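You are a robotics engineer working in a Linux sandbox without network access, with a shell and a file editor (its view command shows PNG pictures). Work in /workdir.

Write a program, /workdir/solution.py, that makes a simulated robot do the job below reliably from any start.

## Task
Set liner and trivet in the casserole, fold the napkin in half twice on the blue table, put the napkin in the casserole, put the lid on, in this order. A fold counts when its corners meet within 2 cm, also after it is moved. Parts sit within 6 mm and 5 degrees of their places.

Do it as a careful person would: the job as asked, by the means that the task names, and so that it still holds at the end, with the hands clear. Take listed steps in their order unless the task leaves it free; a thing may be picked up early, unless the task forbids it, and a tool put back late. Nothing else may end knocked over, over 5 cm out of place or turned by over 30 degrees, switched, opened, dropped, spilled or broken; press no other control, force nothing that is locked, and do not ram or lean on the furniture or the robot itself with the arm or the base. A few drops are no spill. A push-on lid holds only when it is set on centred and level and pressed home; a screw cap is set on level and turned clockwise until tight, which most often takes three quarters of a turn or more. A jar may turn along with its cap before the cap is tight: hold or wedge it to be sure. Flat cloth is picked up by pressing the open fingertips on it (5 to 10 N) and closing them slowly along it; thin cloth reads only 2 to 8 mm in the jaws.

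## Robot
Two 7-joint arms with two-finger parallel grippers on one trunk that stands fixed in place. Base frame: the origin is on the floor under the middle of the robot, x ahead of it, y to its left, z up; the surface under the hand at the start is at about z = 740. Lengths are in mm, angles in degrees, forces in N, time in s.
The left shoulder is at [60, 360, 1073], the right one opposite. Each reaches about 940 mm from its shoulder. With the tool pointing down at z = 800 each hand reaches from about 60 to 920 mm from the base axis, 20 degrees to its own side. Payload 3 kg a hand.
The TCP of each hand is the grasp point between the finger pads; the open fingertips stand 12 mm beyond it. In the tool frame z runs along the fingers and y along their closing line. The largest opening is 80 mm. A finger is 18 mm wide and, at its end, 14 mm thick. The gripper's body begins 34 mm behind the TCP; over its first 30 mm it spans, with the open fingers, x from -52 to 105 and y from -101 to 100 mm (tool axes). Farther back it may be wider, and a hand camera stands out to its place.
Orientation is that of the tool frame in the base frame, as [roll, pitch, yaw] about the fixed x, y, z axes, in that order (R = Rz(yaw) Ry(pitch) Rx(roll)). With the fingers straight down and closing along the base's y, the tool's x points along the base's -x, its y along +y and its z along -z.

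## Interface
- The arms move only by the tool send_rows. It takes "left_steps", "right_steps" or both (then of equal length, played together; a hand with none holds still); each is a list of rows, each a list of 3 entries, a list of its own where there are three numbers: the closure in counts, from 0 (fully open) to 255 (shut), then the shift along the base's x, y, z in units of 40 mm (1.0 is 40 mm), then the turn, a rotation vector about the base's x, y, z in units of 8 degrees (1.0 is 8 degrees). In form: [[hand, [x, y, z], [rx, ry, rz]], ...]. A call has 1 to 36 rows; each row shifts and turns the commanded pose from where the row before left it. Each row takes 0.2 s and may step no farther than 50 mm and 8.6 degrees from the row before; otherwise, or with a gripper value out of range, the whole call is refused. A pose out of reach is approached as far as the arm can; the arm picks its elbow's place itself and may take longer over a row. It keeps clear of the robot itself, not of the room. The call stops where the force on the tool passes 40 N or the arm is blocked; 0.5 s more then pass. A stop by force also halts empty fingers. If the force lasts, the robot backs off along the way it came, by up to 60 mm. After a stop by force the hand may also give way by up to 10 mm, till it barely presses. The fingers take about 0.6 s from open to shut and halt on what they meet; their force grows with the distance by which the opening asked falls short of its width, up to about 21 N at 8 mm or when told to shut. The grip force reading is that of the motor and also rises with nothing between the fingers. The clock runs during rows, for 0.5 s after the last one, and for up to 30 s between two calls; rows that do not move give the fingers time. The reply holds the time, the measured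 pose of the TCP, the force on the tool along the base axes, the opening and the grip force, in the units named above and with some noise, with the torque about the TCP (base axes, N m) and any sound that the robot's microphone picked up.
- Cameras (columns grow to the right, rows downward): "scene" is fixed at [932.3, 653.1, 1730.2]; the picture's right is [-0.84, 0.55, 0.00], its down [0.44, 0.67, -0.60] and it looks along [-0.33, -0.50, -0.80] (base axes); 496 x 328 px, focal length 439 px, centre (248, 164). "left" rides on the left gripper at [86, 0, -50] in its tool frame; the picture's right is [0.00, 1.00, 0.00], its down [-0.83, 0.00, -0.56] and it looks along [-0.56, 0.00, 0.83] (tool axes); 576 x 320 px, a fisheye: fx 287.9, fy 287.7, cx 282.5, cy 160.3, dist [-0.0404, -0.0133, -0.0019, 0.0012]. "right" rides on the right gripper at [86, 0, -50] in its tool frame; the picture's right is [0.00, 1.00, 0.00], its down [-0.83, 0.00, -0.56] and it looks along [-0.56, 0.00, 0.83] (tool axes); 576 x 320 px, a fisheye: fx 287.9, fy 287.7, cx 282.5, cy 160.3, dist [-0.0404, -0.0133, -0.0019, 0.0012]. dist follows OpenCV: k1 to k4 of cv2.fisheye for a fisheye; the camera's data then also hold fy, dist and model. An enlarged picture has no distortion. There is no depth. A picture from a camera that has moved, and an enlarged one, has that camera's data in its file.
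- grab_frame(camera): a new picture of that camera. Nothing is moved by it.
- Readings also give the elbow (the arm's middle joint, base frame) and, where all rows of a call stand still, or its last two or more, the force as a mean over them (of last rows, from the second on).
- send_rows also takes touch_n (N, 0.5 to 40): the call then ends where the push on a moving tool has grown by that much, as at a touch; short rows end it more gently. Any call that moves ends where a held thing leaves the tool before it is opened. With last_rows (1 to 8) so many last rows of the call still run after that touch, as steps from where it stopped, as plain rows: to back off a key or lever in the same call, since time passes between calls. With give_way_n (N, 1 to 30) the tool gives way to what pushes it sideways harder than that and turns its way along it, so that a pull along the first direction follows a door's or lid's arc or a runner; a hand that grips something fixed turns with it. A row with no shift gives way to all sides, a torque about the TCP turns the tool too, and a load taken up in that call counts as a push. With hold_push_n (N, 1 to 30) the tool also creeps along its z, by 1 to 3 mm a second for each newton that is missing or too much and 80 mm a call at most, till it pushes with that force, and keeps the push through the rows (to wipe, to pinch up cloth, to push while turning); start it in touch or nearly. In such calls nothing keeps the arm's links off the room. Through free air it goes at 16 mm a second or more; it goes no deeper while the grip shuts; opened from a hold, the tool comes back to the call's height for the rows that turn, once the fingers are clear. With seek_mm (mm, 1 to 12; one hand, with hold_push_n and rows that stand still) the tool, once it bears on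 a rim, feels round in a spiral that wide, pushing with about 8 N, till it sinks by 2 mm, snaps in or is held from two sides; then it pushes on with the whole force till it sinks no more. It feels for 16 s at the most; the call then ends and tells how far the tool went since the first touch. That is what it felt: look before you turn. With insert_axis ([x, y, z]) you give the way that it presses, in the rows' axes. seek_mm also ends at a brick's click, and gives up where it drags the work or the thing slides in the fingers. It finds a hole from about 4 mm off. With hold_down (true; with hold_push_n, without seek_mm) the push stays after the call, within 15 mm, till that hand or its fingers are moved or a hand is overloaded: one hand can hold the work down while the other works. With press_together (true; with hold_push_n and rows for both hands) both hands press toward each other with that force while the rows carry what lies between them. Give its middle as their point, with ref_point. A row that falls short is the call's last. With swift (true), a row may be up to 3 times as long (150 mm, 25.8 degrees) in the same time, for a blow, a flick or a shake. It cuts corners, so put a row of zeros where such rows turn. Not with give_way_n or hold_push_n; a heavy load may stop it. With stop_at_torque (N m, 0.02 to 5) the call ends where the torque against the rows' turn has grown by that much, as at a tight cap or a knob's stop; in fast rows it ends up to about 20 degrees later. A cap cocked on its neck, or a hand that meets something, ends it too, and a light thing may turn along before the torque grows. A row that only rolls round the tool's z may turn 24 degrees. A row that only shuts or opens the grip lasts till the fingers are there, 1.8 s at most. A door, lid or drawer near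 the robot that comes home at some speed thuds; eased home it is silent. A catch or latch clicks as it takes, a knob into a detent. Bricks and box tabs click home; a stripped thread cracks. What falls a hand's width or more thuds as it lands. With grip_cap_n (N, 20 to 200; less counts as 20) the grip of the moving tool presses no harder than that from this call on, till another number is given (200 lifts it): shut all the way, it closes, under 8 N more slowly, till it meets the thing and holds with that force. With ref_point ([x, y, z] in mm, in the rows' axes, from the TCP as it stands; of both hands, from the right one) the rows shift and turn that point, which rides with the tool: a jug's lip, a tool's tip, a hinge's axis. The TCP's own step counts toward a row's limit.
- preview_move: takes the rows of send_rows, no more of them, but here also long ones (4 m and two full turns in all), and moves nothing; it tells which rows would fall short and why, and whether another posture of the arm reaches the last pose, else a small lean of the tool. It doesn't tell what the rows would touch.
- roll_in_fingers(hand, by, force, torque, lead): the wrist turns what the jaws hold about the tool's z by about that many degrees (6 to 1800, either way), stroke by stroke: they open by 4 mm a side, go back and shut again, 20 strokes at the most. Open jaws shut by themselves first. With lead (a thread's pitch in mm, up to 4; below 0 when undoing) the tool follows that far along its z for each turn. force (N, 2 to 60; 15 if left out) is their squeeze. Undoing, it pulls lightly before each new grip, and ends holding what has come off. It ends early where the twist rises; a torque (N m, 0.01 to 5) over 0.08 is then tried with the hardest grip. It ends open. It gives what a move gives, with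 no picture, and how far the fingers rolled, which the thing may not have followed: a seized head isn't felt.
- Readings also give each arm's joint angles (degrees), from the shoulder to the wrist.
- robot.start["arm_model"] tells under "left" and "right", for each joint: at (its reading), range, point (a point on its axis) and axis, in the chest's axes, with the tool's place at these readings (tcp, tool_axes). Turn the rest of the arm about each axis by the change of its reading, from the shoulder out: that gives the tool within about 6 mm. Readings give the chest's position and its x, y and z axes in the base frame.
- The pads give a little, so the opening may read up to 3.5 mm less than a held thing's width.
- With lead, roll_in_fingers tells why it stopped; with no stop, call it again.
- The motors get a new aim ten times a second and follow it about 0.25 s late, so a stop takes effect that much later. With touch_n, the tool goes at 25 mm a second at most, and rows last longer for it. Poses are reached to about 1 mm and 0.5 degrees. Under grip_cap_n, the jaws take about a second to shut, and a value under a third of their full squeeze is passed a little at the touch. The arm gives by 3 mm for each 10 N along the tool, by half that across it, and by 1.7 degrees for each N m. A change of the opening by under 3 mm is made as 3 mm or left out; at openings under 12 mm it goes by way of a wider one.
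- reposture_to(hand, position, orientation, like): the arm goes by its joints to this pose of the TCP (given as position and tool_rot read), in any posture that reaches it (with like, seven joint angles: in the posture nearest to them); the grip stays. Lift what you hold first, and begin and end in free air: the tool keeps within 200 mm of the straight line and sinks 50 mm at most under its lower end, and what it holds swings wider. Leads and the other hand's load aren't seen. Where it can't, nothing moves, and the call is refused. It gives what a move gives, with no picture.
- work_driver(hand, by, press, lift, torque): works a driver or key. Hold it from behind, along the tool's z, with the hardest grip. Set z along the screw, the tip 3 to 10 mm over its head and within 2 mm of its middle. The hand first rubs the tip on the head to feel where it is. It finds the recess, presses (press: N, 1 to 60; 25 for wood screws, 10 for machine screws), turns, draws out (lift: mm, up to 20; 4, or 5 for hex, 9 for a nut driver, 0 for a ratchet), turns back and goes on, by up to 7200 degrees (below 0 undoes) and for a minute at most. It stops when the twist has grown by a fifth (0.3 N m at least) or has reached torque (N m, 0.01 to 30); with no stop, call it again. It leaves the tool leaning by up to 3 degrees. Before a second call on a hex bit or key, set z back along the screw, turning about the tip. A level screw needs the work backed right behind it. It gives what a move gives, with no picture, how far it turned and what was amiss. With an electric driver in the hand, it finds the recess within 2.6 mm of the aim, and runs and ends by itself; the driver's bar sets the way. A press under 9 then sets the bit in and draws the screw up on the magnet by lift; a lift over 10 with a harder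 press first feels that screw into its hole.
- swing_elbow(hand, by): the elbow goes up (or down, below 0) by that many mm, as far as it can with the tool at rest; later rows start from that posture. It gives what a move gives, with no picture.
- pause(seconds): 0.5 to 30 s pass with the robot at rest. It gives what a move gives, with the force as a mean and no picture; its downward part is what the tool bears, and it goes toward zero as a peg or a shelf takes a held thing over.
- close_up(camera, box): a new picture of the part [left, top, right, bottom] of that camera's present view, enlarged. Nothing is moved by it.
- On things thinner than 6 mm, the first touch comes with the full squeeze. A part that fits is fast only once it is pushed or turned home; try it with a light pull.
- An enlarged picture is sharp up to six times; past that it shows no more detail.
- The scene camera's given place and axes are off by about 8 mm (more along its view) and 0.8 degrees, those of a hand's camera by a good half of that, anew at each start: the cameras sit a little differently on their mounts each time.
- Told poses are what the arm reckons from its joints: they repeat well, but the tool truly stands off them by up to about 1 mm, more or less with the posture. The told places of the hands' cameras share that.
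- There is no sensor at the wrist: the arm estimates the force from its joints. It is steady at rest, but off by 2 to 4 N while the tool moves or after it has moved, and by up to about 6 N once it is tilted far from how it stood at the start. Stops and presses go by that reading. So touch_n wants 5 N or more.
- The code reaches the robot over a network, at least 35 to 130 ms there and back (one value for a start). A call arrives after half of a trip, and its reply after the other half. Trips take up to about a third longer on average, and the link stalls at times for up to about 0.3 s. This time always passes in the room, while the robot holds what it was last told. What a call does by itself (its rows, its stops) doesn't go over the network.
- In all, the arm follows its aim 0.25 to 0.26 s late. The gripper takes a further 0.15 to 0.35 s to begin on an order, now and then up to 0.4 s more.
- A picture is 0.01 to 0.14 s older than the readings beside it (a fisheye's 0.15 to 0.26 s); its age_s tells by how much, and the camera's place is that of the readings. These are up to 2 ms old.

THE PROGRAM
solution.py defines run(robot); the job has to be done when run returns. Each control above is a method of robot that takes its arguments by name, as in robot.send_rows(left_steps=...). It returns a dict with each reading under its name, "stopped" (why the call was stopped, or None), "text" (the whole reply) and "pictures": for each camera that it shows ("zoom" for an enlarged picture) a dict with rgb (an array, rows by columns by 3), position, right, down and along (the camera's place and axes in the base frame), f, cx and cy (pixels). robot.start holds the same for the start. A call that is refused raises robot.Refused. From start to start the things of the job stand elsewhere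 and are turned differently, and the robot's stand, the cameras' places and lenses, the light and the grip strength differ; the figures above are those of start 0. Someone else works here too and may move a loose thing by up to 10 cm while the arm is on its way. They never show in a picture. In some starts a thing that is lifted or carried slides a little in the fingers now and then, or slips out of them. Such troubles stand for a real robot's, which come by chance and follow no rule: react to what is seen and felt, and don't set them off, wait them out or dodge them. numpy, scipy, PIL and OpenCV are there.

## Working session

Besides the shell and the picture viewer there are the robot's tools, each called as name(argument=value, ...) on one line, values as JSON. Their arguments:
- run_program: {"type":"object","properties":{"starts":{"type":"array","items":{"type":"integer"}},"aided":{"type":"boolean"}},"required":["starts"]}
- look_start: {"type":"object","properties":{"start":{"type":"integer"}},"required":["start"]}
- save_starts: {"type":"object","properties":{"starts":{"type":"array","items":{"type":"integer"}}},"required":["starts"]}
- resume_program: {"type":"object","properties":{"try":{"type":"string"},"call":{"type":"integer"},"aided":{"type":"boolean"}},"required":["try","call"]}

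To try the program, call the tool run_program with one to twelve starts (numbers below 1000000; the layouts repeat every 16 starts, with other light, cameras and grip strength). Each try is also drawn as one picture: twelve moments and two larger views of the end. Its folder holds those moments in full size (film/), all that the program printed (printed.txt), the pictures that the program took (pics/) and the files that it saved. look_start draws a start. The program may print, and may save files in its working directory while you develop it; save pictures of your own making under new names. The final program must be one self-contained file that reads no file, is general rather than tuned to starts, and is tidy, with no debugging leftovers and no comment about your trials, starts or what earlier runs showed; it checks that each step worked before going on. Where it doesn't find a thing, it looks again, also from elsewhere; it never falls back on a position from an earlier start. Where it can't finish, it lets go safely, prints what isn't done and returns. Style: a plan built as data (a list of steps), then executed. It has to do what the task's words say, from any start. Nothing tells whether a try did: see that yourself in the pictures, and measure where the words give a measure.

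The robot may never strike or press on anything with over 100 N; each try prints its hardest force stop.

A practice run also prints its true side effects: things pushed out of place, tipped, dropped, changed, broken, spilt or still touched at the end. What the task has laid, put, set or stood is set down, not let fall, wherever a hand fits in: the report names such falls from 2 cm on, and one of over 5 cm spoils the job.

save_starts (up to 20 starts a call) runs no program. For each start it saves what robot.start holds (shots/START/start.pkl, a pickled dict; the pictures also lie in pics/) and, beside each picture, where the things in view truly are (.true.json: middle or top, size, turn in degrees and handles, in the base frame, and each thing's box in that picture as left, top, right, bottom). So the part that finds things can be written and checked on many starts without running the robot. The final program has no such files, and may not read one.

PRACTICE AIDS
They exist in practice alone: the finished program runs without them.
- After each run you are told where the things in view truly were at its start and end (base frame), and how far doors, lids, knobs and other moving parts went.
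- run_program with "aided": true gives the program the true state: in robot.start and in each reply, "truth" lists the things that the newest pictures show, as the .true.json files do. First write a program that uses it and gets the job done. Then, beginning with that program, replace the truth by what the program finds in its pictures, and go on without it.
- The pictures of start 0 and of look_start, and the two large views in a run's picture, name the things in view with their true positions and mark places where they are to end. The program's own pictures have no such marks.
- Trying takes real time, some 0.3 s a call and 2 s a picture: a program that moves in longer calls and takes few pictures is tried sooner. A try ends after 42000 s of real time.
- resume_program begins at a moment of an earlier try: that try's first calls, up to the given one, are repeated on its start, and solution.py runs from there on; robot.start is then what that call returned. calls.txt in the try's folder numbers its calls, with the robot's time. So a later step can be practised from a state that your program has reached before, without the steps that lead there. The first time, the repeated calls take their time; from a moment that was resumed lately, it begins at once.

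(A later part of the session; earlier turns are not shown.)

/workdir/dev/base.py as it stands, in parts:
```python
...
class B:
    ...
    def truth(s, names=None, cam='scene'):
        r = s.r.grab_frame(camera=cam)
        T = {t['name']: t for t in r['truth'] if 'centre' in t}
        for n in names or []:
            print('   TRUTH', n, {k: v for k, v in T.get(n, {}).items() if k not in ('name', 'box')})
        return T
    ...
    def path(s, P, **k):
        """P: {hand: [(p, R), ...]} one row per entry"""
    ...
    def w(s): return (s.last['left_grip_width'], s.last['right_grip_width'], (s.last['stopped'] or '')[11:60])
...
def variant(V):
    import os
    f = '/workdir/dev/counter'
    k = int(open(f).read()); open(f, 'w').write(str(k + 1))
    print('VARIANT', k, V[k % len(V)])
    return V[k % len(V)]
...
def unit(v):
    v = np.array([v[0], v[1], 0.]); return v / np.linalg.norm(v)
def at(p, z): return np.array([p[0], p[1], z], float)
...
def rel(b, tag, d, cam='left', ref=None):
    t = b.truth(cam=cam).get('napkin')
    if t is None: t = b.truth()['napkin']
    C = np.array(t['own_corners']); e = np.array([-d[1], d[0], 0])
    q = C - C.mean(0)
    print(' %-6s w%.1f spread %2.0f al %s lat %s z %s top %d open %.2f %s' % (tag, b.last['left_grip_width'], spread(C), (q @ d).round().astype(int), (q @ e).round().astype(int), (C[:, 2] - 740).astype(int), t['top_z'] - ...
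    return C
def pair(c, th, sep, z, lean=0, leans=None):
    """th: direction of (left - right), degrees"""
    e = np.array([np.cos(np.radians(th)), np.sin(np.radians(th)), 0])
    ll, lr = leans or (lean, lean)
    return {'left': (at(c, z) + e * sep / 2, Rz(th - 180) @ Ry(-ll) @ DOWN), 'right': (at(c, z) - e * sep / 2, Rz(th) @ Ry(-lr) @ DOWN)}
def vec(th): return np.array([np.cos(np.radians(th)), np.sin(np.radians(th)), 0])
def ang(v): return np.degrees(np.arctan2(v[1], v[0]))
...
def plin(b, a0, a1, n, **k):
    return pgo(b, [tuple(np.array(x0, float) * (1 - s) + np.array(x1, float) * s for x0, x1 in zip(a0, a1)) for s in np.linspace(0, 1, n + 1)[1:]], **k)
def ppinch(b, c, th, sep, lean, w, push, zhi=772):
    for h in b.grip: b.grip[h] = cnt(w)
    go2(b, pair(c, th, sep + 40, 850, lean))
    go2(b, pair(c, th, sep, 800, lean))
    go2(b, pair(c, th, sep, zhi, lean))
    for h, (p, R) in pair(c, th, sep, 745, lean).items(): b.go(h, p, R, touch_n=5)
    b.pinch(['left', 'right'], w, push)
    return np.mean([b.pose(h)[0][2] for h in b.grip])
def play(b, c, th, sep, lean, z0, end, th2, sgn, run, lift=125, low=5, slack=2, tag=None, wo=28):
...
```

```bash
cd /workdir; cat dev/base.py; echo ------; cat dev/cam.py; echo -----; cat dev/mont.py; cat dev/out.sh dev/last.sh; ls runs; ls dev
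```

```text
import numpy as np, cv2, time, pickle
from scipy.spatial.transform import Rotation as Rot
DOWN = np.diag([-1.0, 1.0, -1.0])
def Rz(d): return Rot.from_euler('z', d, degrees=True).as_matrix()
def Ry(d): return Rot.from_euler('y', d, degrees=True).as_matrix()
def Rx(d): return Rot.from_euler('x', d, degrees=True).as_matrix()
class B:
    def __init__(s, robot):
        s.r = robot; s.last = robot.start; s.grip = {'left': 0, 'right': 0}
    def pose(s, h):
        return np.array(s.last[h + '_position'], float), Rot.from_euler('xyz', s.last[h + '_tool_rot'], degrees=True).as_matrix()
    def rows(s, h, p, R=None, n=None, step=35., g=None):
        p0, R0 = s.pose(h)
        R = R0 if R is None else R
        d = np.array(p, float) - p0; w = Rot.from_matrix(R @ R0.T).as_rotvec(degrees=True)
        n = n or max(1, int(np.ceil(max(np.linalg.norm(d) / step, np.linalg.norm(w) / 8))))
        if g is not None: s.grip[h] = g
        return [[int(s.grip[h]), (d / n / 40).tolist(), (w / n / 8).tolist()] for _ in range(n)]
    def send(s, **k):
        t = time.time()
        s.last = s.r.send_rows(**k)
        s.real = time.time() - t
        if s.verbose: print('  ', s.brief([h for h in ('left', 'right') if h + '_steps' in k]))
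        return s.last
    verbose = True
    def brief(s, hs=('left', 'right')):
        l = s.last
        return ' | '.join('%s %s %s F%s w%s' % (h[0], l[h + '_position'], l[h + '_tool_rot'], l[h + '_contact_force'], l[h + '_grip_width']) for h in hs) + ' t=%s %s' % (l['t'], (l['stopped'] or '')[11:70])
    def go(s, h, p, R=None, n=None, step=35., g=None, **k):
        return s.send(**{h + '_steps': s.rows(h, p, R, n, step, g)}, **k)
    def truth(s, names=None, cam='scene'):
        r = s.r.grab_frame(camera=cam)
        T = {t['name']: t for t in r['truth'] if 'centre' in t}
        for n in names or []:
            print('   TRUTH', n, {k: v for k, v in T.get(n, {}).items() if k not in ('name', 'box')})
        return T
    def hand(s, h, g, n=4, **k):
        s.grip[h] = g
        r = s.send(**{h + '_steps': [[int(g), [0, 0, 0], [0, 0, 0]]] * n}, **k)
        if s.verbose: print('   grip force', r[h + '_gripper_force'], 'torque', r[h + '_ft_torque'])
        return r
    def by(s, h, d, **k):
        return s.go(h, s.pose(h)[0] + np.array(d, float), **k)
    def path(s, P, **k):
        """P: {hand: [(p, R), ...]} one row per entry"""
        steps = {}
        for h, L in P.items():
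            p0, R0 = s.pose(h); rows = []
            for p, R in L:
                rows.append([int(s.grip[h]), ((np.array(p) - p0) / 40).tolist(), (Rot.from_matrix(R @ R0.T).as_rotvec(degrees=True) / 8).tolist()])
                p0, R0 = np.array(p, float), R
            steps[h + '_steps'] = rows
        return s.send(**steps, **k)
    def nap(s, tag='', cam='scene'):
        t = s.truth(cam=cam).get('napkin')
        if t is None: print('no napkin'); return None
        c = np.array(t['own_corners'])
        print('  NAP', tag, c.astype(int).tolist(), 'top', t['top_z'], 'open', t['lies_open'])
        return c
    def pinch(s, hs, w0, push=7, stepw=4):
        Z = [[0, 0, 0], [0, 0, 0]]
        s.send(**{h + '_steps': [[cnt(w0)] + Z] * 3 for h in hs}, hold_push_n=push)
        ws = list(np.arange(w0 - stepw, 12, -stepw)) + [0, 0, 0]
        s.send(**{h + '_steps': [[cnt(w)] + Z for w in ws] for h in hs}, hold_push_n=push)
        for h in hs: s.grip[h] = 255
    def w(s): return (s.last['left_grip_width'], s.last['right_grip_width'], (s.last['stopped'] or '')[11:60])
def cnt(w): return int(round(255 * (1 - w / 80)))
def variant(V):
    import os
    f = '/workdir/dev/counter'
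    k = int(open(f).read()); open(f, 'w').write(str(k + 1))
    print('VARIANT', k, V[k % len(V)])
    return V[k % len(V)]
def go2(b, T, step=35., n=None, **k):
    n = n or max(len(b.rows(h, p, R, step=step)) for h, (p, R) in T.items())
    return b.send(**{h + '_steps': b.rows(h, p, R, n) for h, (p, R) in T.items()}, **k)
def unit(v):
    v = np.array([v[0], v[1], 0.]); return v / np.linalg.norm(v)
def at(p, z): return np.array([p[0], p[1], z], float)
def crease_fold(b, P, R, d, w, lift, run, slack=0, low=4, tag='', cams=('left',)):
    hs = list(P)
    for h in P: b.grip[h] = cnt(w)
    go2(b, {h: (at(P[h], 860), R[h]) for h in P})
    go2(b, {h: (at(P[h], 772), R[h]) for h in P})
    for h in P: b.go(h, at(P[h], 745), R[h], touch_n=5)
    b.pinch(hs, w)
    b.nap('pinched %s' % (b.w(),), cams[0])
    mid = np.mean([P[h] for h in P], 0)
    P0 = {h: b.pose(h)[0] + (unit(mid - P[h]) * slack / 2 if len(P) > 1 else 0) for h in P}
    go2(b, {h: (P0[h] + [0, 0, 6], R[h]) for h in P}, n=2)
    go2(b, {h: (P0[h] + [0, 0, lift], R[h]) for h in P}, step=12)
    go2(b, {h: (P0[h] + [0, 0, lift] - d * run * 0.6, R[h]) for h in P}, step=10)
    b.nap('hang %s' % (b.w(),), cams[-1])
    b.path({h: [(P0[h] + d * run * (s - 0.6) + [0, 0, low + (lift - low) * (1 - s)], R[h]) for s in np.linspace(0, 1, 21)[1:]] for h in P})
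    b.nap('laid %s' % (b.w(),), cams[-1])
    for h in P: b.grip[h] = cnt(25)
    go2(b, {h: b.pose(h) for h in P}, n=3)
    go2(b, {h: (b.pose(h)[0] + d * 10 + [0, 0, 40], R[h]) for h in P}, step=10)
def spread(C): return max(np.linalg.norm(p - q) for p in C for q in C)
def rel(b, tag, d, cam='left', ref=None):
    t = b.truth(cam=cam).get('napkin')
    if t is None: t = b.truth()['napkin']
    C = np.array(t['own_corners']); e = np.array([-d[1], d[0], 0])
    q = C - C.mean(0)
    print(' %-6s w%.1f spread %2.0f al %s lat %s z %s top %d open %.2f %s' % (tag, b.last['left_grip_width'], spread(C), (q @ d).round().astype(int), (q @ e).round().astype(int), (C[:, 2] - 740).astype(int), t['top_z'] - 740, t['lies_open'], (b.last['stopped'] or '')[11:50]))
    return C
def pair(c, th, sep, z, lean=0, leans=None):
    """th: direction of (left - right), degrees"""
    e = np.array([np.cos(np.radians(th)), np.sin(np.radians(th)), 0])
    ll, lr = leans or (lean, lean)
    return {'left': (at(c, z) + e * sep / 2, Rz(th - 180) @ Ry(-ll) @ DOWN), 'right': (at(c, z) - e * sep / 2, Rz(th) @ Ry(-lr) @ DOWN)}
def vec(th): return np.array([np.cos(np.radians(th)), np.sin(np.radians(th)), 0])
def ang(v): return np.degrees(np.arctan2(v[1], v[0]))
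def pgo(b, keys, **k):
    """keys: list of pair() arguments, one per row"""
    T = [pair(*a) for a in keys]
    return b.path({h: [t[h] for t in T] for h in ('left', 'right')}, **k)
def plin(b, a0, a1, n, **k):
    return pgo(b, [tuple(np.array(x0, float) * (1 - s) + np.array(x1, float) * s for x0, x1 in zip(a0, a1)) for s in np.linspace(0, 1, n + 1)[1:]], **k)
def ppinch(b, c, th, sep, lean, w, push, zhi=772):
    for h in b.grip: b.grip[h] = cnt(w)
    go2(b, pair(c, th, sep + 40, 850, lean))
    go2(b, pair(c, th, sep, 800, lean))
    go2(b, pair(c, th, sep, zhi, lean))
    for h, (p, R) in pair(c, th, sep, 745, lean).items(): b.go(h, p, R, touch_n=5)
    b.pinch(['left', 'right'], w, push)
    return np.mean([b.pose(h)[0][2] for h in b.grip])
def play(b, c, th, sep, lean, z0, end, th2, sgn, run, lift=125, low=5, slack=2, tag=None, wo=28):
    c = at(c, 0); end = at(end, 0); d = vec(th2 - 90) * sgn
    plin(b, (c, th, sep - slack, z0 + 5, lean), (c, th, sep - slack, z0 + lift, lean), 12)
    plin(b, (c, th, sep - slack, z0 + lift, lean), (end - d * run, th2, sep - slack, z0 + lift, lean), 14)
    if tag: rel(b, 'hang', d, tag); print('   w', b.w())
    plin(b, (end - d * run, th2, sep - slack, z0 + lift, lean), (end, th2, sep - slack, z0 + low, lean), 20)
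    if tag: rel(b, 'laid', d, tag)
    for h in b.grip: b.grip[h] = cnt(wo)
    pgo(b, [(end, th2, sep - slack, z0 + low, lean)] * 3)
    plin(b, (end, th2, sep, z0 + low, lean), (end + d * 10, th2, sep, z0 + 50, lean), 5)
    go2(b, pair(end - d * 50, th2, sep + 120, 870, lean))
    if tag: rel(b, 'free', d, tag)
------
import json,cv2,numpy as np
def load(path):
    d=json.load(open(path[:-4]+'.json')); d={k:(np.array(v) if isinstance(v,list) else v) for k,v in d.items()}
    d['rgb']=cv2.imread(path)[:,:,::-1].copy(); return d
def axes(c): return np.array([c['right'],c['down'],c['along']])
def project(c,P):
    q=(np.asarray(P,float)-c['position'])@axes(c).T
    if c.get('model')=='fisheye':
        r=np.hypot(q[...,0],q[...,1]); th=np.arctan2(r,q[...,2]); k=c['dist']
        td=th*(1+k[0]*th**2+k[1]*th**4+k[2]*th**6+k[3]*th**8); s=td/np.maximum(r,1e-9)
    else: s=1/q[...,2]
    return np.stack([c['cx']+c['f']*q[...,0]*s,c['cy']+c.get('fy',c['f'])*q[...,1]*s],-1)
def topview(c,ctr,z,half,res):
    g=np.arange(-half,half,res)
    X,Y=np.meshgrid(ctr[0]-g,ctr[1]-g,indexing='ij')
    uv=project(c,np.stack([X,Y,np.full_like(X,z)],-1)).astype(np.float32)-0.5
    return cv2.remap(c['rgb'],uv[...,0],uv[...,1],cv2.INTER_CUBIC)
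def polar(c,ctr,z,r0,r1,res=0.1):
    a=np.radians(np.arange(0,360,0.5)); r=np.arange(r0,r1,res)
    P=np.stack([ctr[0]+r[:,None]*np.cos(a),ctr[1]+r[:,None]*np.sin(a),np.full((len(r),len(a)),z)],-1)
    uv=project(c,P).astype(np.float32)-0.5
    return cv2.remap(c['rgb'],uv[...,0],uv[...,1],cv2.INTER_CUBIC)
-----
import sys,cv2,numpy as np
def mont(files,out,cols=3,scale=1.0,flip=False):
    ims=[cv2.imread(f) for f in files]
    if flip: ims=[cv2.rotate(i,cv2.ROTATE_180) for i in ims]
    ims=[cv2.resize(i,None,fx=scale,fy=scale,interpolation=cv2.INTER_CUBIC if scale>1 else cv2.INTER_AREA) for i in ims]
    H=max(i.shape[0] for i in ims);W=max(i.shape[1] for i in ims)
    rows=(len(ims)+cols-1)//cols
    M=np.zeros((rows*H,cols*W,3),np.uint8)
    for k,(i,f) in enumerate(zip(ims,files)):
        y,x=k//cols*H,k%cols*W
        M[y:y+i.shape[0],x:x+i.shape[1]]=i
        cv2.putText(M,f.split('/')[-1][:-4],(x+3,y+14),0,0.45,(0,255,255),1)
    cv2.imwrite(out,M)
if __name__=='__main__':
    a=sys.argv[1:]
    mont(a[3:],a[0],int(a[1]),abs(float(a[2])),float(a[2])<0)
#!/bin/bash
d=$(ls -d /workdir/runs/* | tail -1); echo $d
#!/bin/bash
# all folders of the newest run
n=$(ls /workdir/runs | tail -1 | cut -d_ -f1); ls -d /workdir/runs/${n}_*
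002_start0
003_start0
004_start0
004_start1
004_start2
005_start1
006_start1
007_start1
007_start17
007_start33
008_start1
008_start17
008_start33
008_start49
009_start12
009_start28
010_start12
010_start28
010_start44
010_start60
010_start76
010_start92
011_start12
012_start12
012_start28
012_start44
012_start60
all_left.png
all_right.png
all_scene.png
base.py
cam.py
counter
last.sh
m.png
m2.png
meas.py
mont.py
out.sh
sum.py
```

```bash
cd /workdir; diff <(cat dev/base.py) solution.py | head -150; for d in $(bash dev/last.sh); do echo $d; cat $d/printed.txt | tail -40; ls $d/pics | head -50; done
```

```text
139a140,159
> def run(robot):
>     b = B(robot); b.verbose = False
>     v = variant([dict(w=60, push=10, sep=100, lean=8), dict(w=50, push=10, sep=100, lean=8), dict(w=42, push=10, sep=100, lean=8), dict(w=50, push=10, sep=110, lean=0)])
>     C = np.array(b.truth()['napkin']['own_corners'])
>     c = C.mean(0); th = ang(C[3] + C[0] - C[2] - C[1])
>     z = ppinch(b, c, th, 170, 0, 44, 7)
>     play(b, c, th, 170, 0, z, np.array([530, 250, 0]) + vec(-45) * 45, 45, 1, 160, slack=4)
>     C = np.array(b.truth(cam='left')['napkin']['own_corners'])
>     print('ERR1', C[2] - C[1], C[3] - C[0])
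>     e = unit(C[3] + C[0] - C[2] - C[1]); d = np.array([e[1], -e[0], 0])
>     c = C.mean(0) + d * 64; th = ang(e) + 90
>     z = ppinch(b, c, th, v['sep'], v['lean'], v['w'], v['push'])
>     C2 = np.array(b.truth(cam='left')['napkin']['own_corners']); robot.grab_frame(camera='right')
>     print(' gathered', np.abs((C2 - C) @ e).round(), b.w(), z)
>     end = np.array([580, 230, 0])
>     play(b, c, th, v['sep'], v['lean'], z, end, 100, 1, 150, tag='left')
>     c = end + vec(10) * 5
>     z = ppinch(b, c, 100, v['sep'], v['lean'], 50, 7, 782)
>     rel(b, 'regrip', vec(10)); print('   w', b.w(), z)
>     play(b, c, 100, v['sep'], v['lean'], z, end, 100, 1, 115, tag='left')
/workdir/runs/012_start12
VARIANT 0 {'w': 60, 'push': 10, 'sep': 100, 'lean': 8}
ERR1 [ 1. -3. -3.] [ 2. -3. -1.]
 gathered [29. 28. 23. 29.] (3.1, 2.8, '') 754.85
 hang   w3.1 spread 30 al [ 12 -12  -8   8] lat [  4   3 -10   3] z [26 26 10 26] top 152 open 0.06 
   w (3.1, 2.5, '')
 laid   w3.1 spread 25 al [  9  -2 -13   6] lat [ 5  2 -9  2] z [1 7 1 2] top 34 open 0.23 
 free   w28.0 spread 25 al [  9  -2 -13   6] lat [ 5  1 -8  2] z [1 7 1 2] top 15 open 0.27 
 regrip w4.2 spread 26 al [  9   0 -14   5] lat [ 5  0 -7  2] z [1 6 1 2] top 30 open 0.20 
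   w (4.2, 3.9, '') 755.6500000000001
 hang   w4.2 spread 34 al [11 -7 -5  1] lat [ 13  -6 -13   6] z [42 43 27 44] top 153 open 0.07 
   w (4.2, 2.5, '')
 laid   w4.2 spread 37 al [ 10  -3 -16  10] lat [ 12  -8 -14   9] z [2 6 1 4] top 33 open 0.22 
 free   w28.0 spread 36 al [ 10  -4 -15   9] lat [ 12  -8 -14   9] z [2 7 1 4] top 29 open 0.25 
000_left.json
000_left.png
000_right.json
000_right.png
000_scene.json
000_scene.png
001_scene.json
001_scene.png
019_left.json
019_left.png
030_left.json
030_left.png
031_right.json
031_right.png
035_left.json
035_left.png
038_left.json
038_left.png
042_left.json
042_left.png
053_left.json
053_left.png
057_left.json
057_left.png
059_left.json
059_left.png
064_left.json
064_left.png
/workdir/runs/012_start28
VARIANT 1 {'w': 50, 'push': 10, 'sep': 100, 'lean': 8}
ERR1 [ 1. -2. -3.] [ 2. -3. -1.]
 gathered [23. 23. 23. 20.] (5.2, 4.0, '') 754.6500000000001
 hang   w2.5 spread 39 al [ 23 -16 -13   6] lat [ 0  2  4 -6] z [14 14 10  9] top 143 open 0.08 
   w (2.5, 2.5, '')
 laid   w2.5 spread 21 al [13 -5 -6 -2] lat [ -3   6   7 -10] z [1 5 1 1] top 25 open 0.26 
 free   w27.6 spread 22 al [13 -7 -7  0] lat [-2  5  6 -9] z [1 5 1 1] top 23 open 0.27 
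 regrip w5.5 spread 23 al [ 10   5 -11  -3] lat [ -2  10   3 -11] z [1 5 1 1] top 25 open 0.24 
   w (5.5, 2.7, '') 755.1
 hang   w2.5 spread 20 al [ 6 -4 -1 -1] lat [ 6  7 -7 -6] z [22 27 13 12] top 149 open 0.06 
   w (2.5, 2.7, '')
 laid   w2.5 spread 22 al [13 -6 -7  0] lat [ 5  2 -4 -3] z [1 7 1 1] top 30 open 0.22 
 free   w27.6 spread 34 al [ 17 -15  -6   4] lat [ 7 -4 -2 -1] z [1 5 1 1] top 37 open 0.25 
000_left.json
000_left.png
000_right.json
000_right.png
000_scene.json
000_scene.png
001_scene.json
001_scene.png
019_left.json
019_left.png
030_left.json
030_left.png
031_right.json
031_right.png
035_left.json
035_left.png
037_left.json
037_left.png
042_left.json
042_left.png
053_left.json
053_left.png
057_left.json
057_left.png
059_left.json
059_left.png
064_left.json
064_left.png
/workdir/runs/012_start44
VARIANT 3 {'w': 50, 'push': 10, 'sep': 110, 'lean': 0}
ERR1 [ 1.  0. -3.] [ 3. -2.  0.]
 gathered [25. 21. 20. 20.] (3.0, 2.3, '') 753.9
 hang   w2.9 spread 27 al [15 -9 -5 -1] lat [  3   7   2 -12] z [24 16 10  9] top 142 open 0.07 
   w (2.9, 2.3, '')
 laid   w2.9 spread 34 al [22 -9 -8 -5] lat [  6   5   2 -13] z [1 4 1 1] top 27 open 0.24 
 free   w27.9 spread 37 al [ 25 -12  -9  -5] lat [  6   5   4 -14] z [1 4 1 1] top 25 open 0.27 
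 regrip w3.0 spread 36 al [24 -8 -9 -6] lat [  5   6   4 -15] z [1 4 1 1] top 33 open 0.23 
   w (3.0, 7.2, '') 757.05
 hang   w3.0 spread 28 al [ 5 -9 -4  8] lat [  4   7   4 -15] z [40 28 21 21] top 156 open 0.07 
   w (3.0, 2.7, '')
 laid   w3.0 spread 40 al [ 23 -17 -13   7] lat [  5   4   4 -13] z [1 5 1 0] top 36 open 0.23 
 free   w27.9 spread 42 al [ 24 -18 -14   8] lat [  3   6   5 -14] z [1 4 1 0] top 40 open 0.27 
000_left.json
000_left.png
000_right.json
000_right.png
000_scene.json
000_scene.png
001_scene.json
001_scene.png
019_left.json
019_left.png
029_left.json
029_left.png
030_right.json
030_right.png
035_left.json
035_left.png
037_left.json
037_left.png
042_left.json
042_left.png
053_left.json
053_left.png
057_left.json
057_left.png
059_left.json
059_left.png
064_left.json
064_left.png
/workdir/runs/012_start60
VARIANT 2 {'w': 42, 'push': 10, 'sep': 100, 'lean': 8}
ERR1 [ 1. -1. -3.] [ 3. -2.  0.]
 gathered [18. 18. 19. 18.] (2.8, 4.4, '') 754.7
 hang   w2.8 spread 29 al [ 19 -10  -5  -3] lat [ 2  0 -1  0] z [14 12 10 10] top 140 open 0.06 
   w (2.8, 4.1, '')
 laid   w2.8 spread 21 al [14 -6 -5 -3] lat [ 3  0  0 -3] z [1 7 1 1] top 21 open 0.25 
 free   w27.8 spread 24 al [15 -7 -7 -1] lat [ 4 -2  0 -1] z [1 7 1 1] top 24 open 0.26 
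 regrip w4.6 spread 24 al [14 -2 -9 -3] lat [ 5 -1 -2 -2] z [1 7 1 1] top 25 open 0.22 
   w (4.6, 4.6, '') 755.4000000000001
 hang   w2.6 spread 22 al [ 4 -6  1  1] lat [ 2  5 -3 -4] z [24 31 14 13] top 149 open 0.06 
   w (2.6, 4.6, '')
 laid   w2.6 spread 28 al [ 17   1 -10  -7] lat [ 4  3 -2 -6] z [1 7 1 1] top 29 open 0.25 
 free   w27.6 spread 32 al [ 19  -3 -11  -5] lat [ 5  2 -3 -5] z [1 6 1 1] top 34 open 0.26 
000_left.json
000_left.png
000_right.json
000_right.png
000_scene.json
000_scene.png
001_scene.json
001_scene.png
019_left.json
019_left.png
030_left.json
030_left.png
031_right.json
031_right.png
035_left.json
035_left.png
037_left.json
037_left.png
042_left.json
042_left.png
053_left.json
053_left.png
057_left.json
057_left.png
059_left.json
059_left.png
064_left.json
064_left.png
```

```bash
cd /workdir; d=runs/012_start60/pics; python3 dev/mont.py dev/m.png 3 -1 $d/019_left.png $d/029_left.png $d/035_left.png $d/037_left.png $d/042_left.png $d/053_left.png $d/057_left.png $d/059_left.png $d/064_left.png; cat shots/0/pics/000_scene.true.json | head -150
```

```text
{"time_s": 0.0, "things": [{"name": "casserole", "centre": [498.0, -149.0, 768.0], "size": [248.0, 248.0, 56.0], "yaw": -96.0, "tilt": 0, "foot_top_z": [740.0, 796.0], "box": [183, 76, 267, 146]}, {"name": "steel liner", "centre": [669.0, -461.0, 767.0], "size": [232.0, 232.0, 54.0], "yaw": -122.0, "tilt": 0, "foot_top_z": [740.0, 794.0], "handles": [[576.0, -402.0, 780.0]], "box": [92, 43, 166, 102]}, {"name": "steel trivet", "centre": [554.0, 423.0, 750.0], "size": [210.0, 210.0, 20.0], "yaw": 29.0, "tilt": 0, "foot_top_z": [740.0, 760.0], "handles": [[605.0, 333.0, 754.0]], "box": [286, 233, 376, 319]}, {"name": "napkin", "centre": [500.0, 133.0, 741.0], "corners": [[632.0, 8.0, 743.0],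 [626.0, 267.0, 742.0], [367.0, 257.0, 741.0], [380.0, -2.0, 742.0]], "top_z": 747.0, "own_corners": [[367.0, 257.0, 741.0], [380.0, -2.0, 742.0], [632.0, 8.0, 743.0], [626.0, 267.0, 742.0]], "lies_open": 1.0, "box": [214, 132, 344, 241]}, {"name": "blue table", "top": [700.0, 0.0, 740.0], "size": [1280.0, 700.0], "yaw": -90.0}, {"name": "casserole", "top": [498.0, -149.0, 756.0], "size": [160.0, 160.0], "yaw": -96.0}, {"name": "casserole lid", "centre": [856.0, 51.0, 763.0], "size": [240.0, 240.0, 46.0], "yaw": -134.0, "tilt": 0, "foot_top_z": [740.0, 786.0], "handles": [[856.0, 51.0, 778.0]], "box": [99, 180, 193, 264]}]}[ WARN:0@0.026] global loadsave.cpp:275 findDecoder imread_('runs/012_start60/pics/029_left.png'): can't open/read file: check file path/integrity
Traceback (most recent call last):
  File "/workdir/dev/mont.py", line 16, in <module>
    mont(a[3:],a[0],int(a[1]),abs(float(a[2])),float(a[2])<0)
    ~~~~^^^^^^^^^^^^^^^^^^^^^^^^^^^^^^^^^^^^^^^^^^^^^^^^^^^^^
  File "/workdir/dev/mont.py", line 5, in mont
    ims=[cv2.resize(i,None,fx=scale,fy=scale,interpolation=cv2.INTER_CUBIC if scale>1 else cv2.INTER_AREA) for i in ims]
         ~~~~~~~~~~^^^^^^^^^^^^^^^^^^^^^^^^^^^^^^^^^^^^^^^^^^^^^^^^^^^^^^^^^^^^^^^^^^^^^^^^^^^^^^^^^^^^^^^
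cv2.error: OpenCV(4.12.0) /io/opencv/modules/imgproc/src/resize.cpp:4208: error: (-215:Assertion failed) !ssize.empty() in function 'resize'
```

View /workdir/dev/m.png

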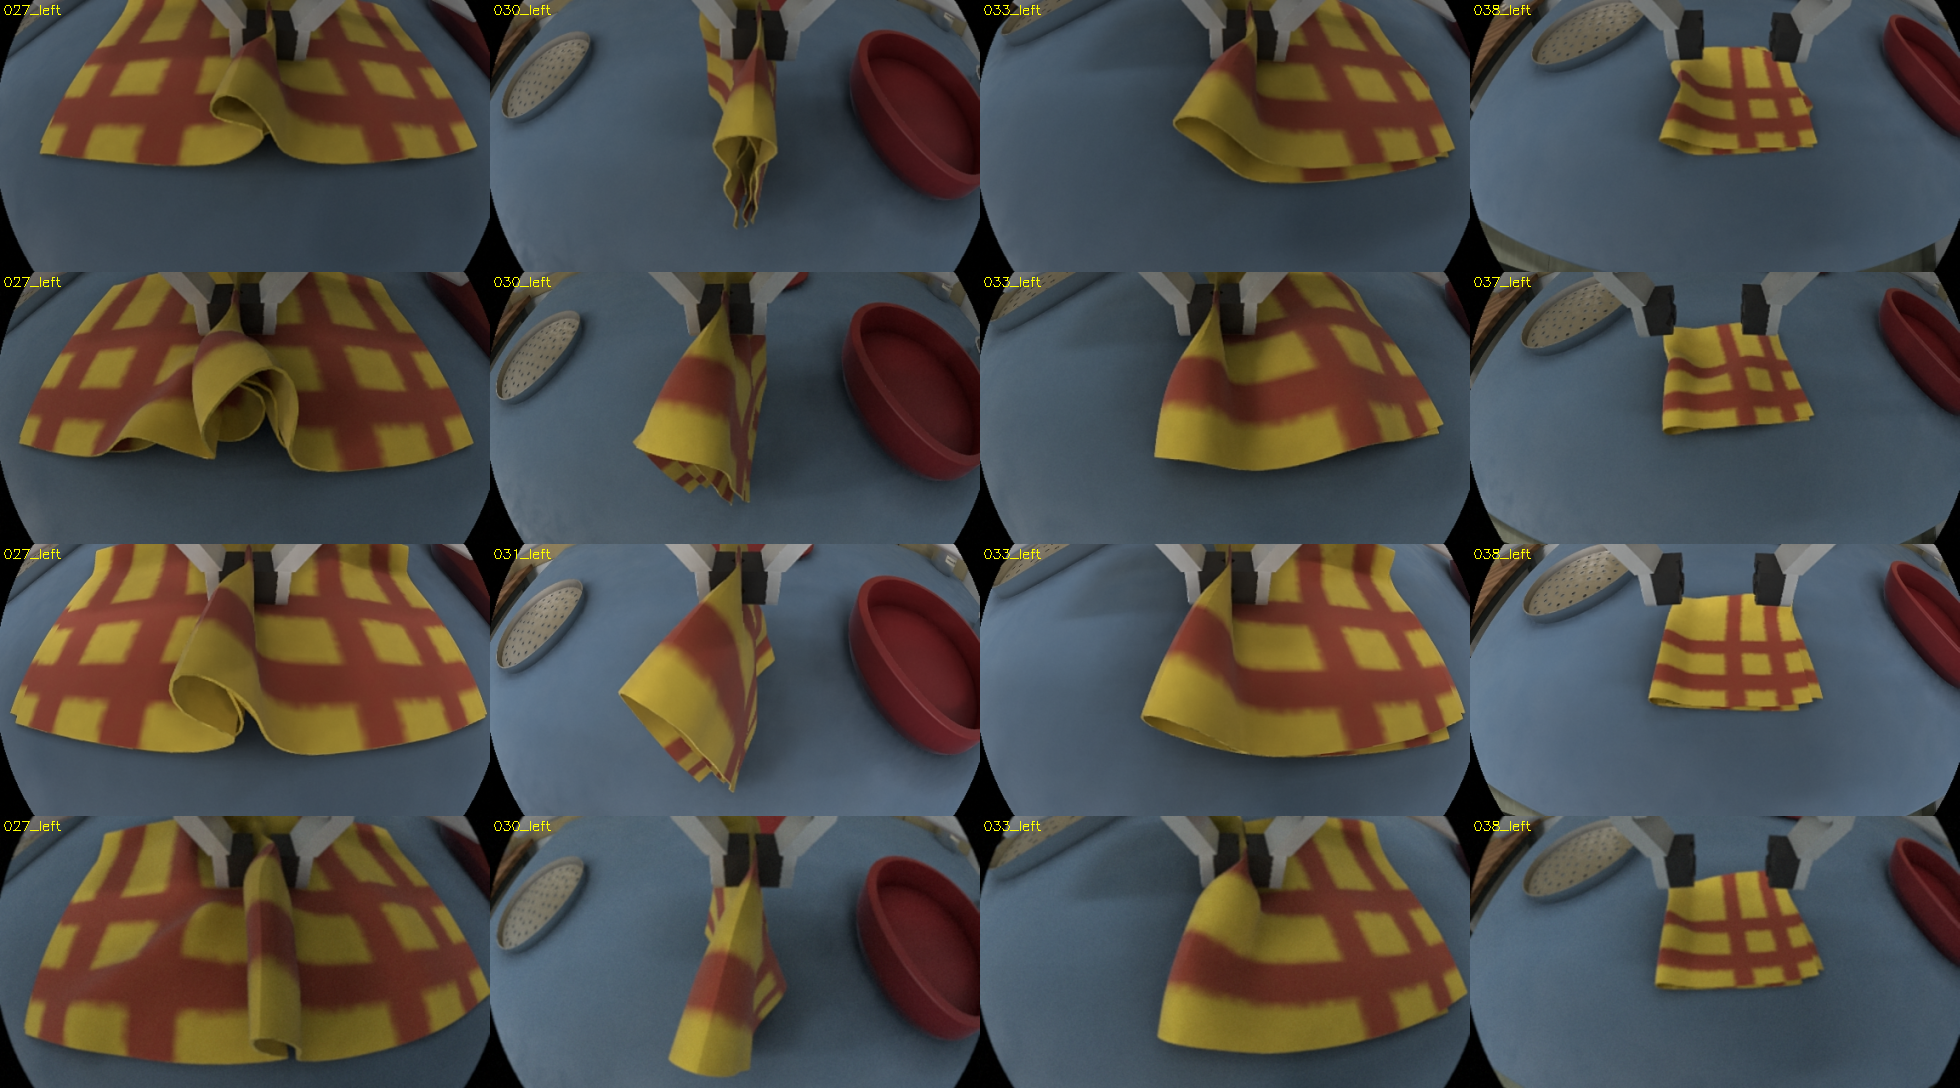

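View /workdir/start0/pics/000_scene.png

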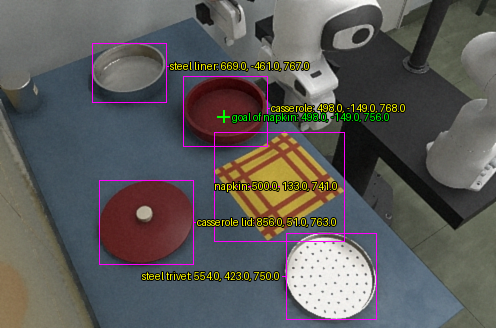

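```bash
cd /workdir; d=runs/012_start60/pics; python3 dev/mont.py dev/m.png 3 -1 $d/019_left.png $d/030_left.png $d/031_right.png $d/035_left.png $d/037_left.png $d/042_left.png $d/053_left.png $d/057_left.png $d/064_left.png
```

```text
(no output)
```

View /workdir/dev/m.png

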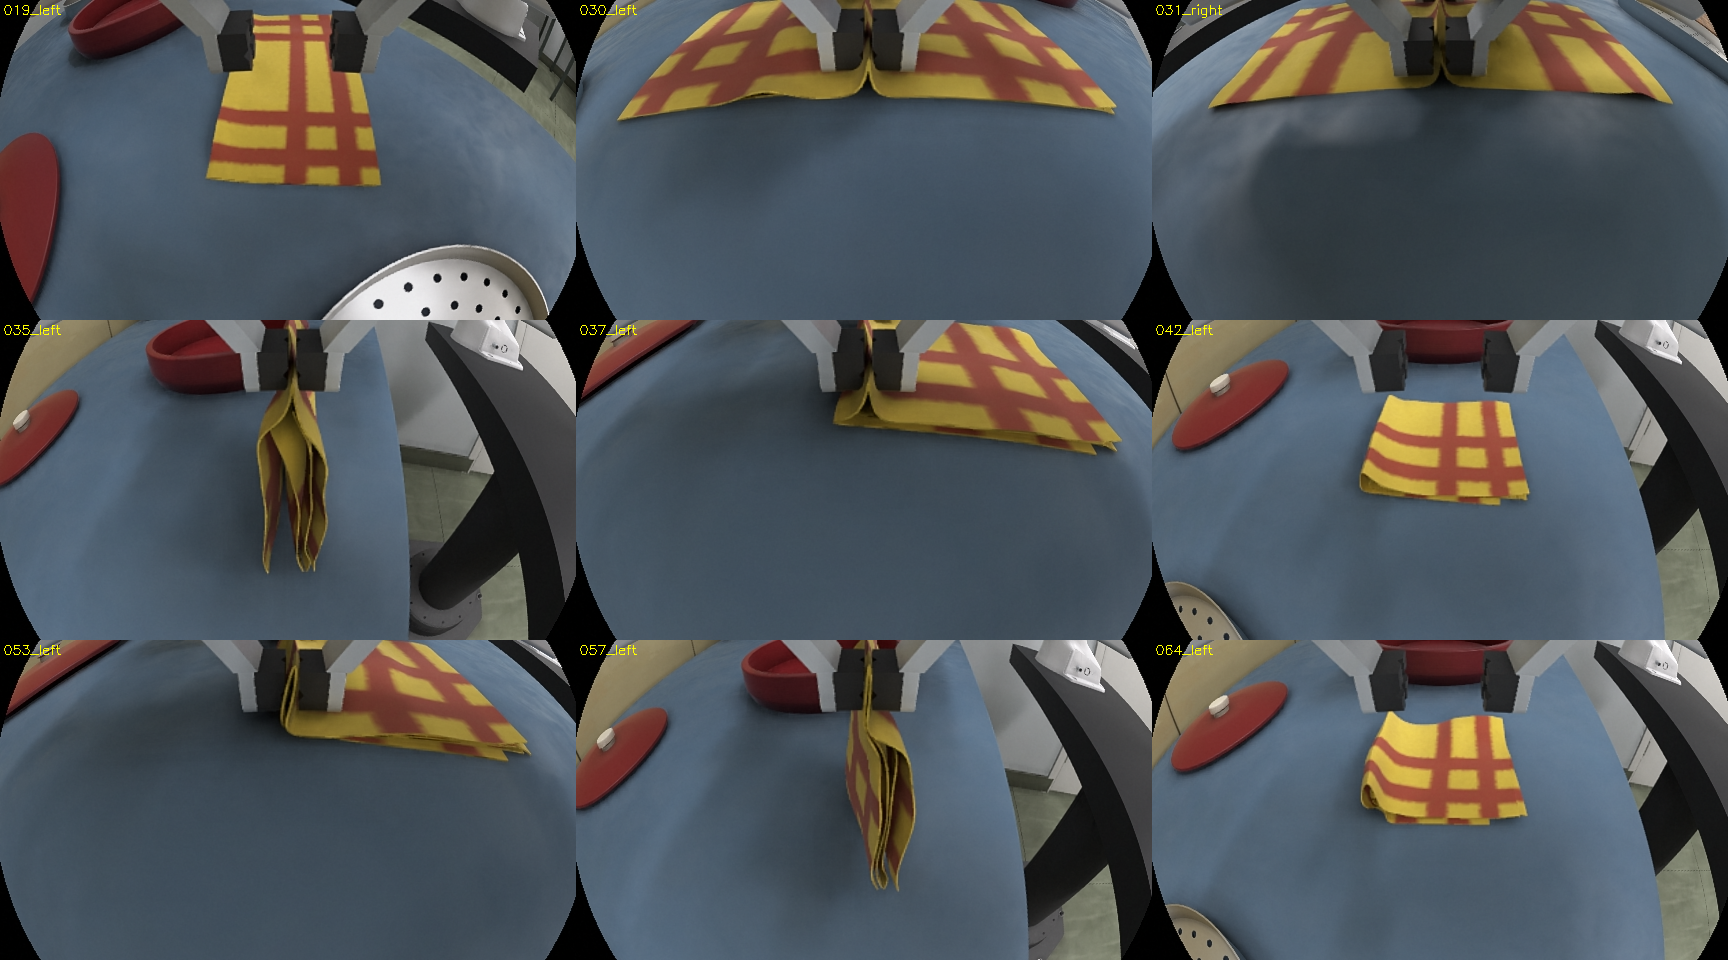

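```bash
cd /workdir; cat >> dev/base.py <<'EOF'
def tpair(c, th, sep, z, lean, tilt, d):
    """tilt > 0: the wrists lead along d, the fingers trail"""
    T = pair(c, th, sep, z, lean)
    Q = Rot.from_rotvec(np.cross([0, 0, 1], d) * tilt, degrees=True).as_matrix()
    return {h: (p, Q @ R) for h, (p, R) in T.items()}
def prof(b, end, th, sep, lean, z0, d, keys, step=7.):
    """keys: (along, height, tilt), the first is where it stands"""
    K = np.array(keys, float); L = []
    for a, c in zip(K[:-1], K[1:]):
        n = int(np.ceil(max(np.linalg.norm((c - a)[:2]) / step, abs(c[2] - a[2]) / 4, 1)))
        L += [a + (c - a) * s for s in np.linspace(0, 1, n + 1)[1:]]
    T = [tpair(at(end, 0) + d * k[0], th, sep, z0 + k[1], lean, k[2], d) for k in L]
    for i in range(0, len(T), 36):
        b.path({h: [t[h] for t in T[i:i + 36]] for h in ('left', 'right')})
EOF
cat dev/base.py > solution.py; cat >> solution.py <<'EOF'
def run(robot):
    b = B(robot); b.verbose = False
    v = variant([dict(w=42, push=10, sep=100, lean=8), dict(w=38, push=10, sep=100, lean=8)])
    C = np.array(b.truth()['napkin']['own_corners'])
    c = C.mean(0); th = ang(C[3] + C[0] - C[2] - C[1])
    z = ppinch(b, c, th, 170, 0, 44, 7)
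    play(b, c, th, 170, 0, z, np.array([530, 250, 0]) + vec(-45) * 45, 45, 1, 160, slack=4)
    C = np.array(b.truth(cam='left')['napkin']['own_corners'])
    print('ERR1', C[2] - C[1], C[3] - C[0])
    e = unit(C[3] + C[0] - C[2] - C[1]); d = np.array([e[1], -e[0], 0])
    c = at(C.mean(0) + d * 64, 0); th = ang(e) + 90
    sep, lean = v['sep'], v['lean']
    z = ppinch(b, c, th, sep, lean, v['w'], v['push'])
    C2 = np.array(b.truth(cam='left')['napkin']['own_corners'])
    print(' gathered', np.abs((C2 - C) @ e).round(), b.w(), z)
    end = np.array([600, 230, 0]); d = vec(10); sep -= 2
    plin(b, (c, th, sep, z + 5, lean), (c, th, sep, z + 125, lean), 12)
    plin(b, (c, th, sep, z + 125, lean), (end - d * 170, 100, sep, z + 125, lean), 14)
    rel(b, 'hang', d)
    P = {'base': [[(-170, 125, 0), (-20, 5, 0)], [(-20, 5, 0), (20, 5, 0)]],
         'high': [[(-170, 125, 0), (-50, 30, 0)], [(-50, 30, 0), (0, 30, 0)], [(0, 30, 0), (30, 8, 0)]],
         'tilt': [[(-170, 125, 0), (-170, 125, 22), (-50, 30, 22)], [(-50, 30, 22), (0, 30, 22)], [(0, 30, 22), (30, 12, 22)]],
         'tilt40': [[(-170, 125, 0), (-170, 125, 40), (-70, 45, 40)], [(-70, 45, 40), (-20, 45, 40)], [(-20, 45, 40), (30, 12, 22)]],
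         'long': [[(-170, 125, 0), (-20, 40, 0)], [(-20, 40, 0), (50, 15, 0)]]}
    for name, parts in P.items():
        print(name)
        for k in parts:
            prof(b, end, 100, sep, lean, z, d, k); rel(b, str(k[-1]), d)
        a = parts[-1][-1]
        prof(b, end, 100, sep, lean, z, d, [a, (a[0] - 40, 125, 0), (-170, 125, 0)], 15); rel(b, 'hang', d)
EOF
echo 0 > dev/counter
```

```text
(no output)
```

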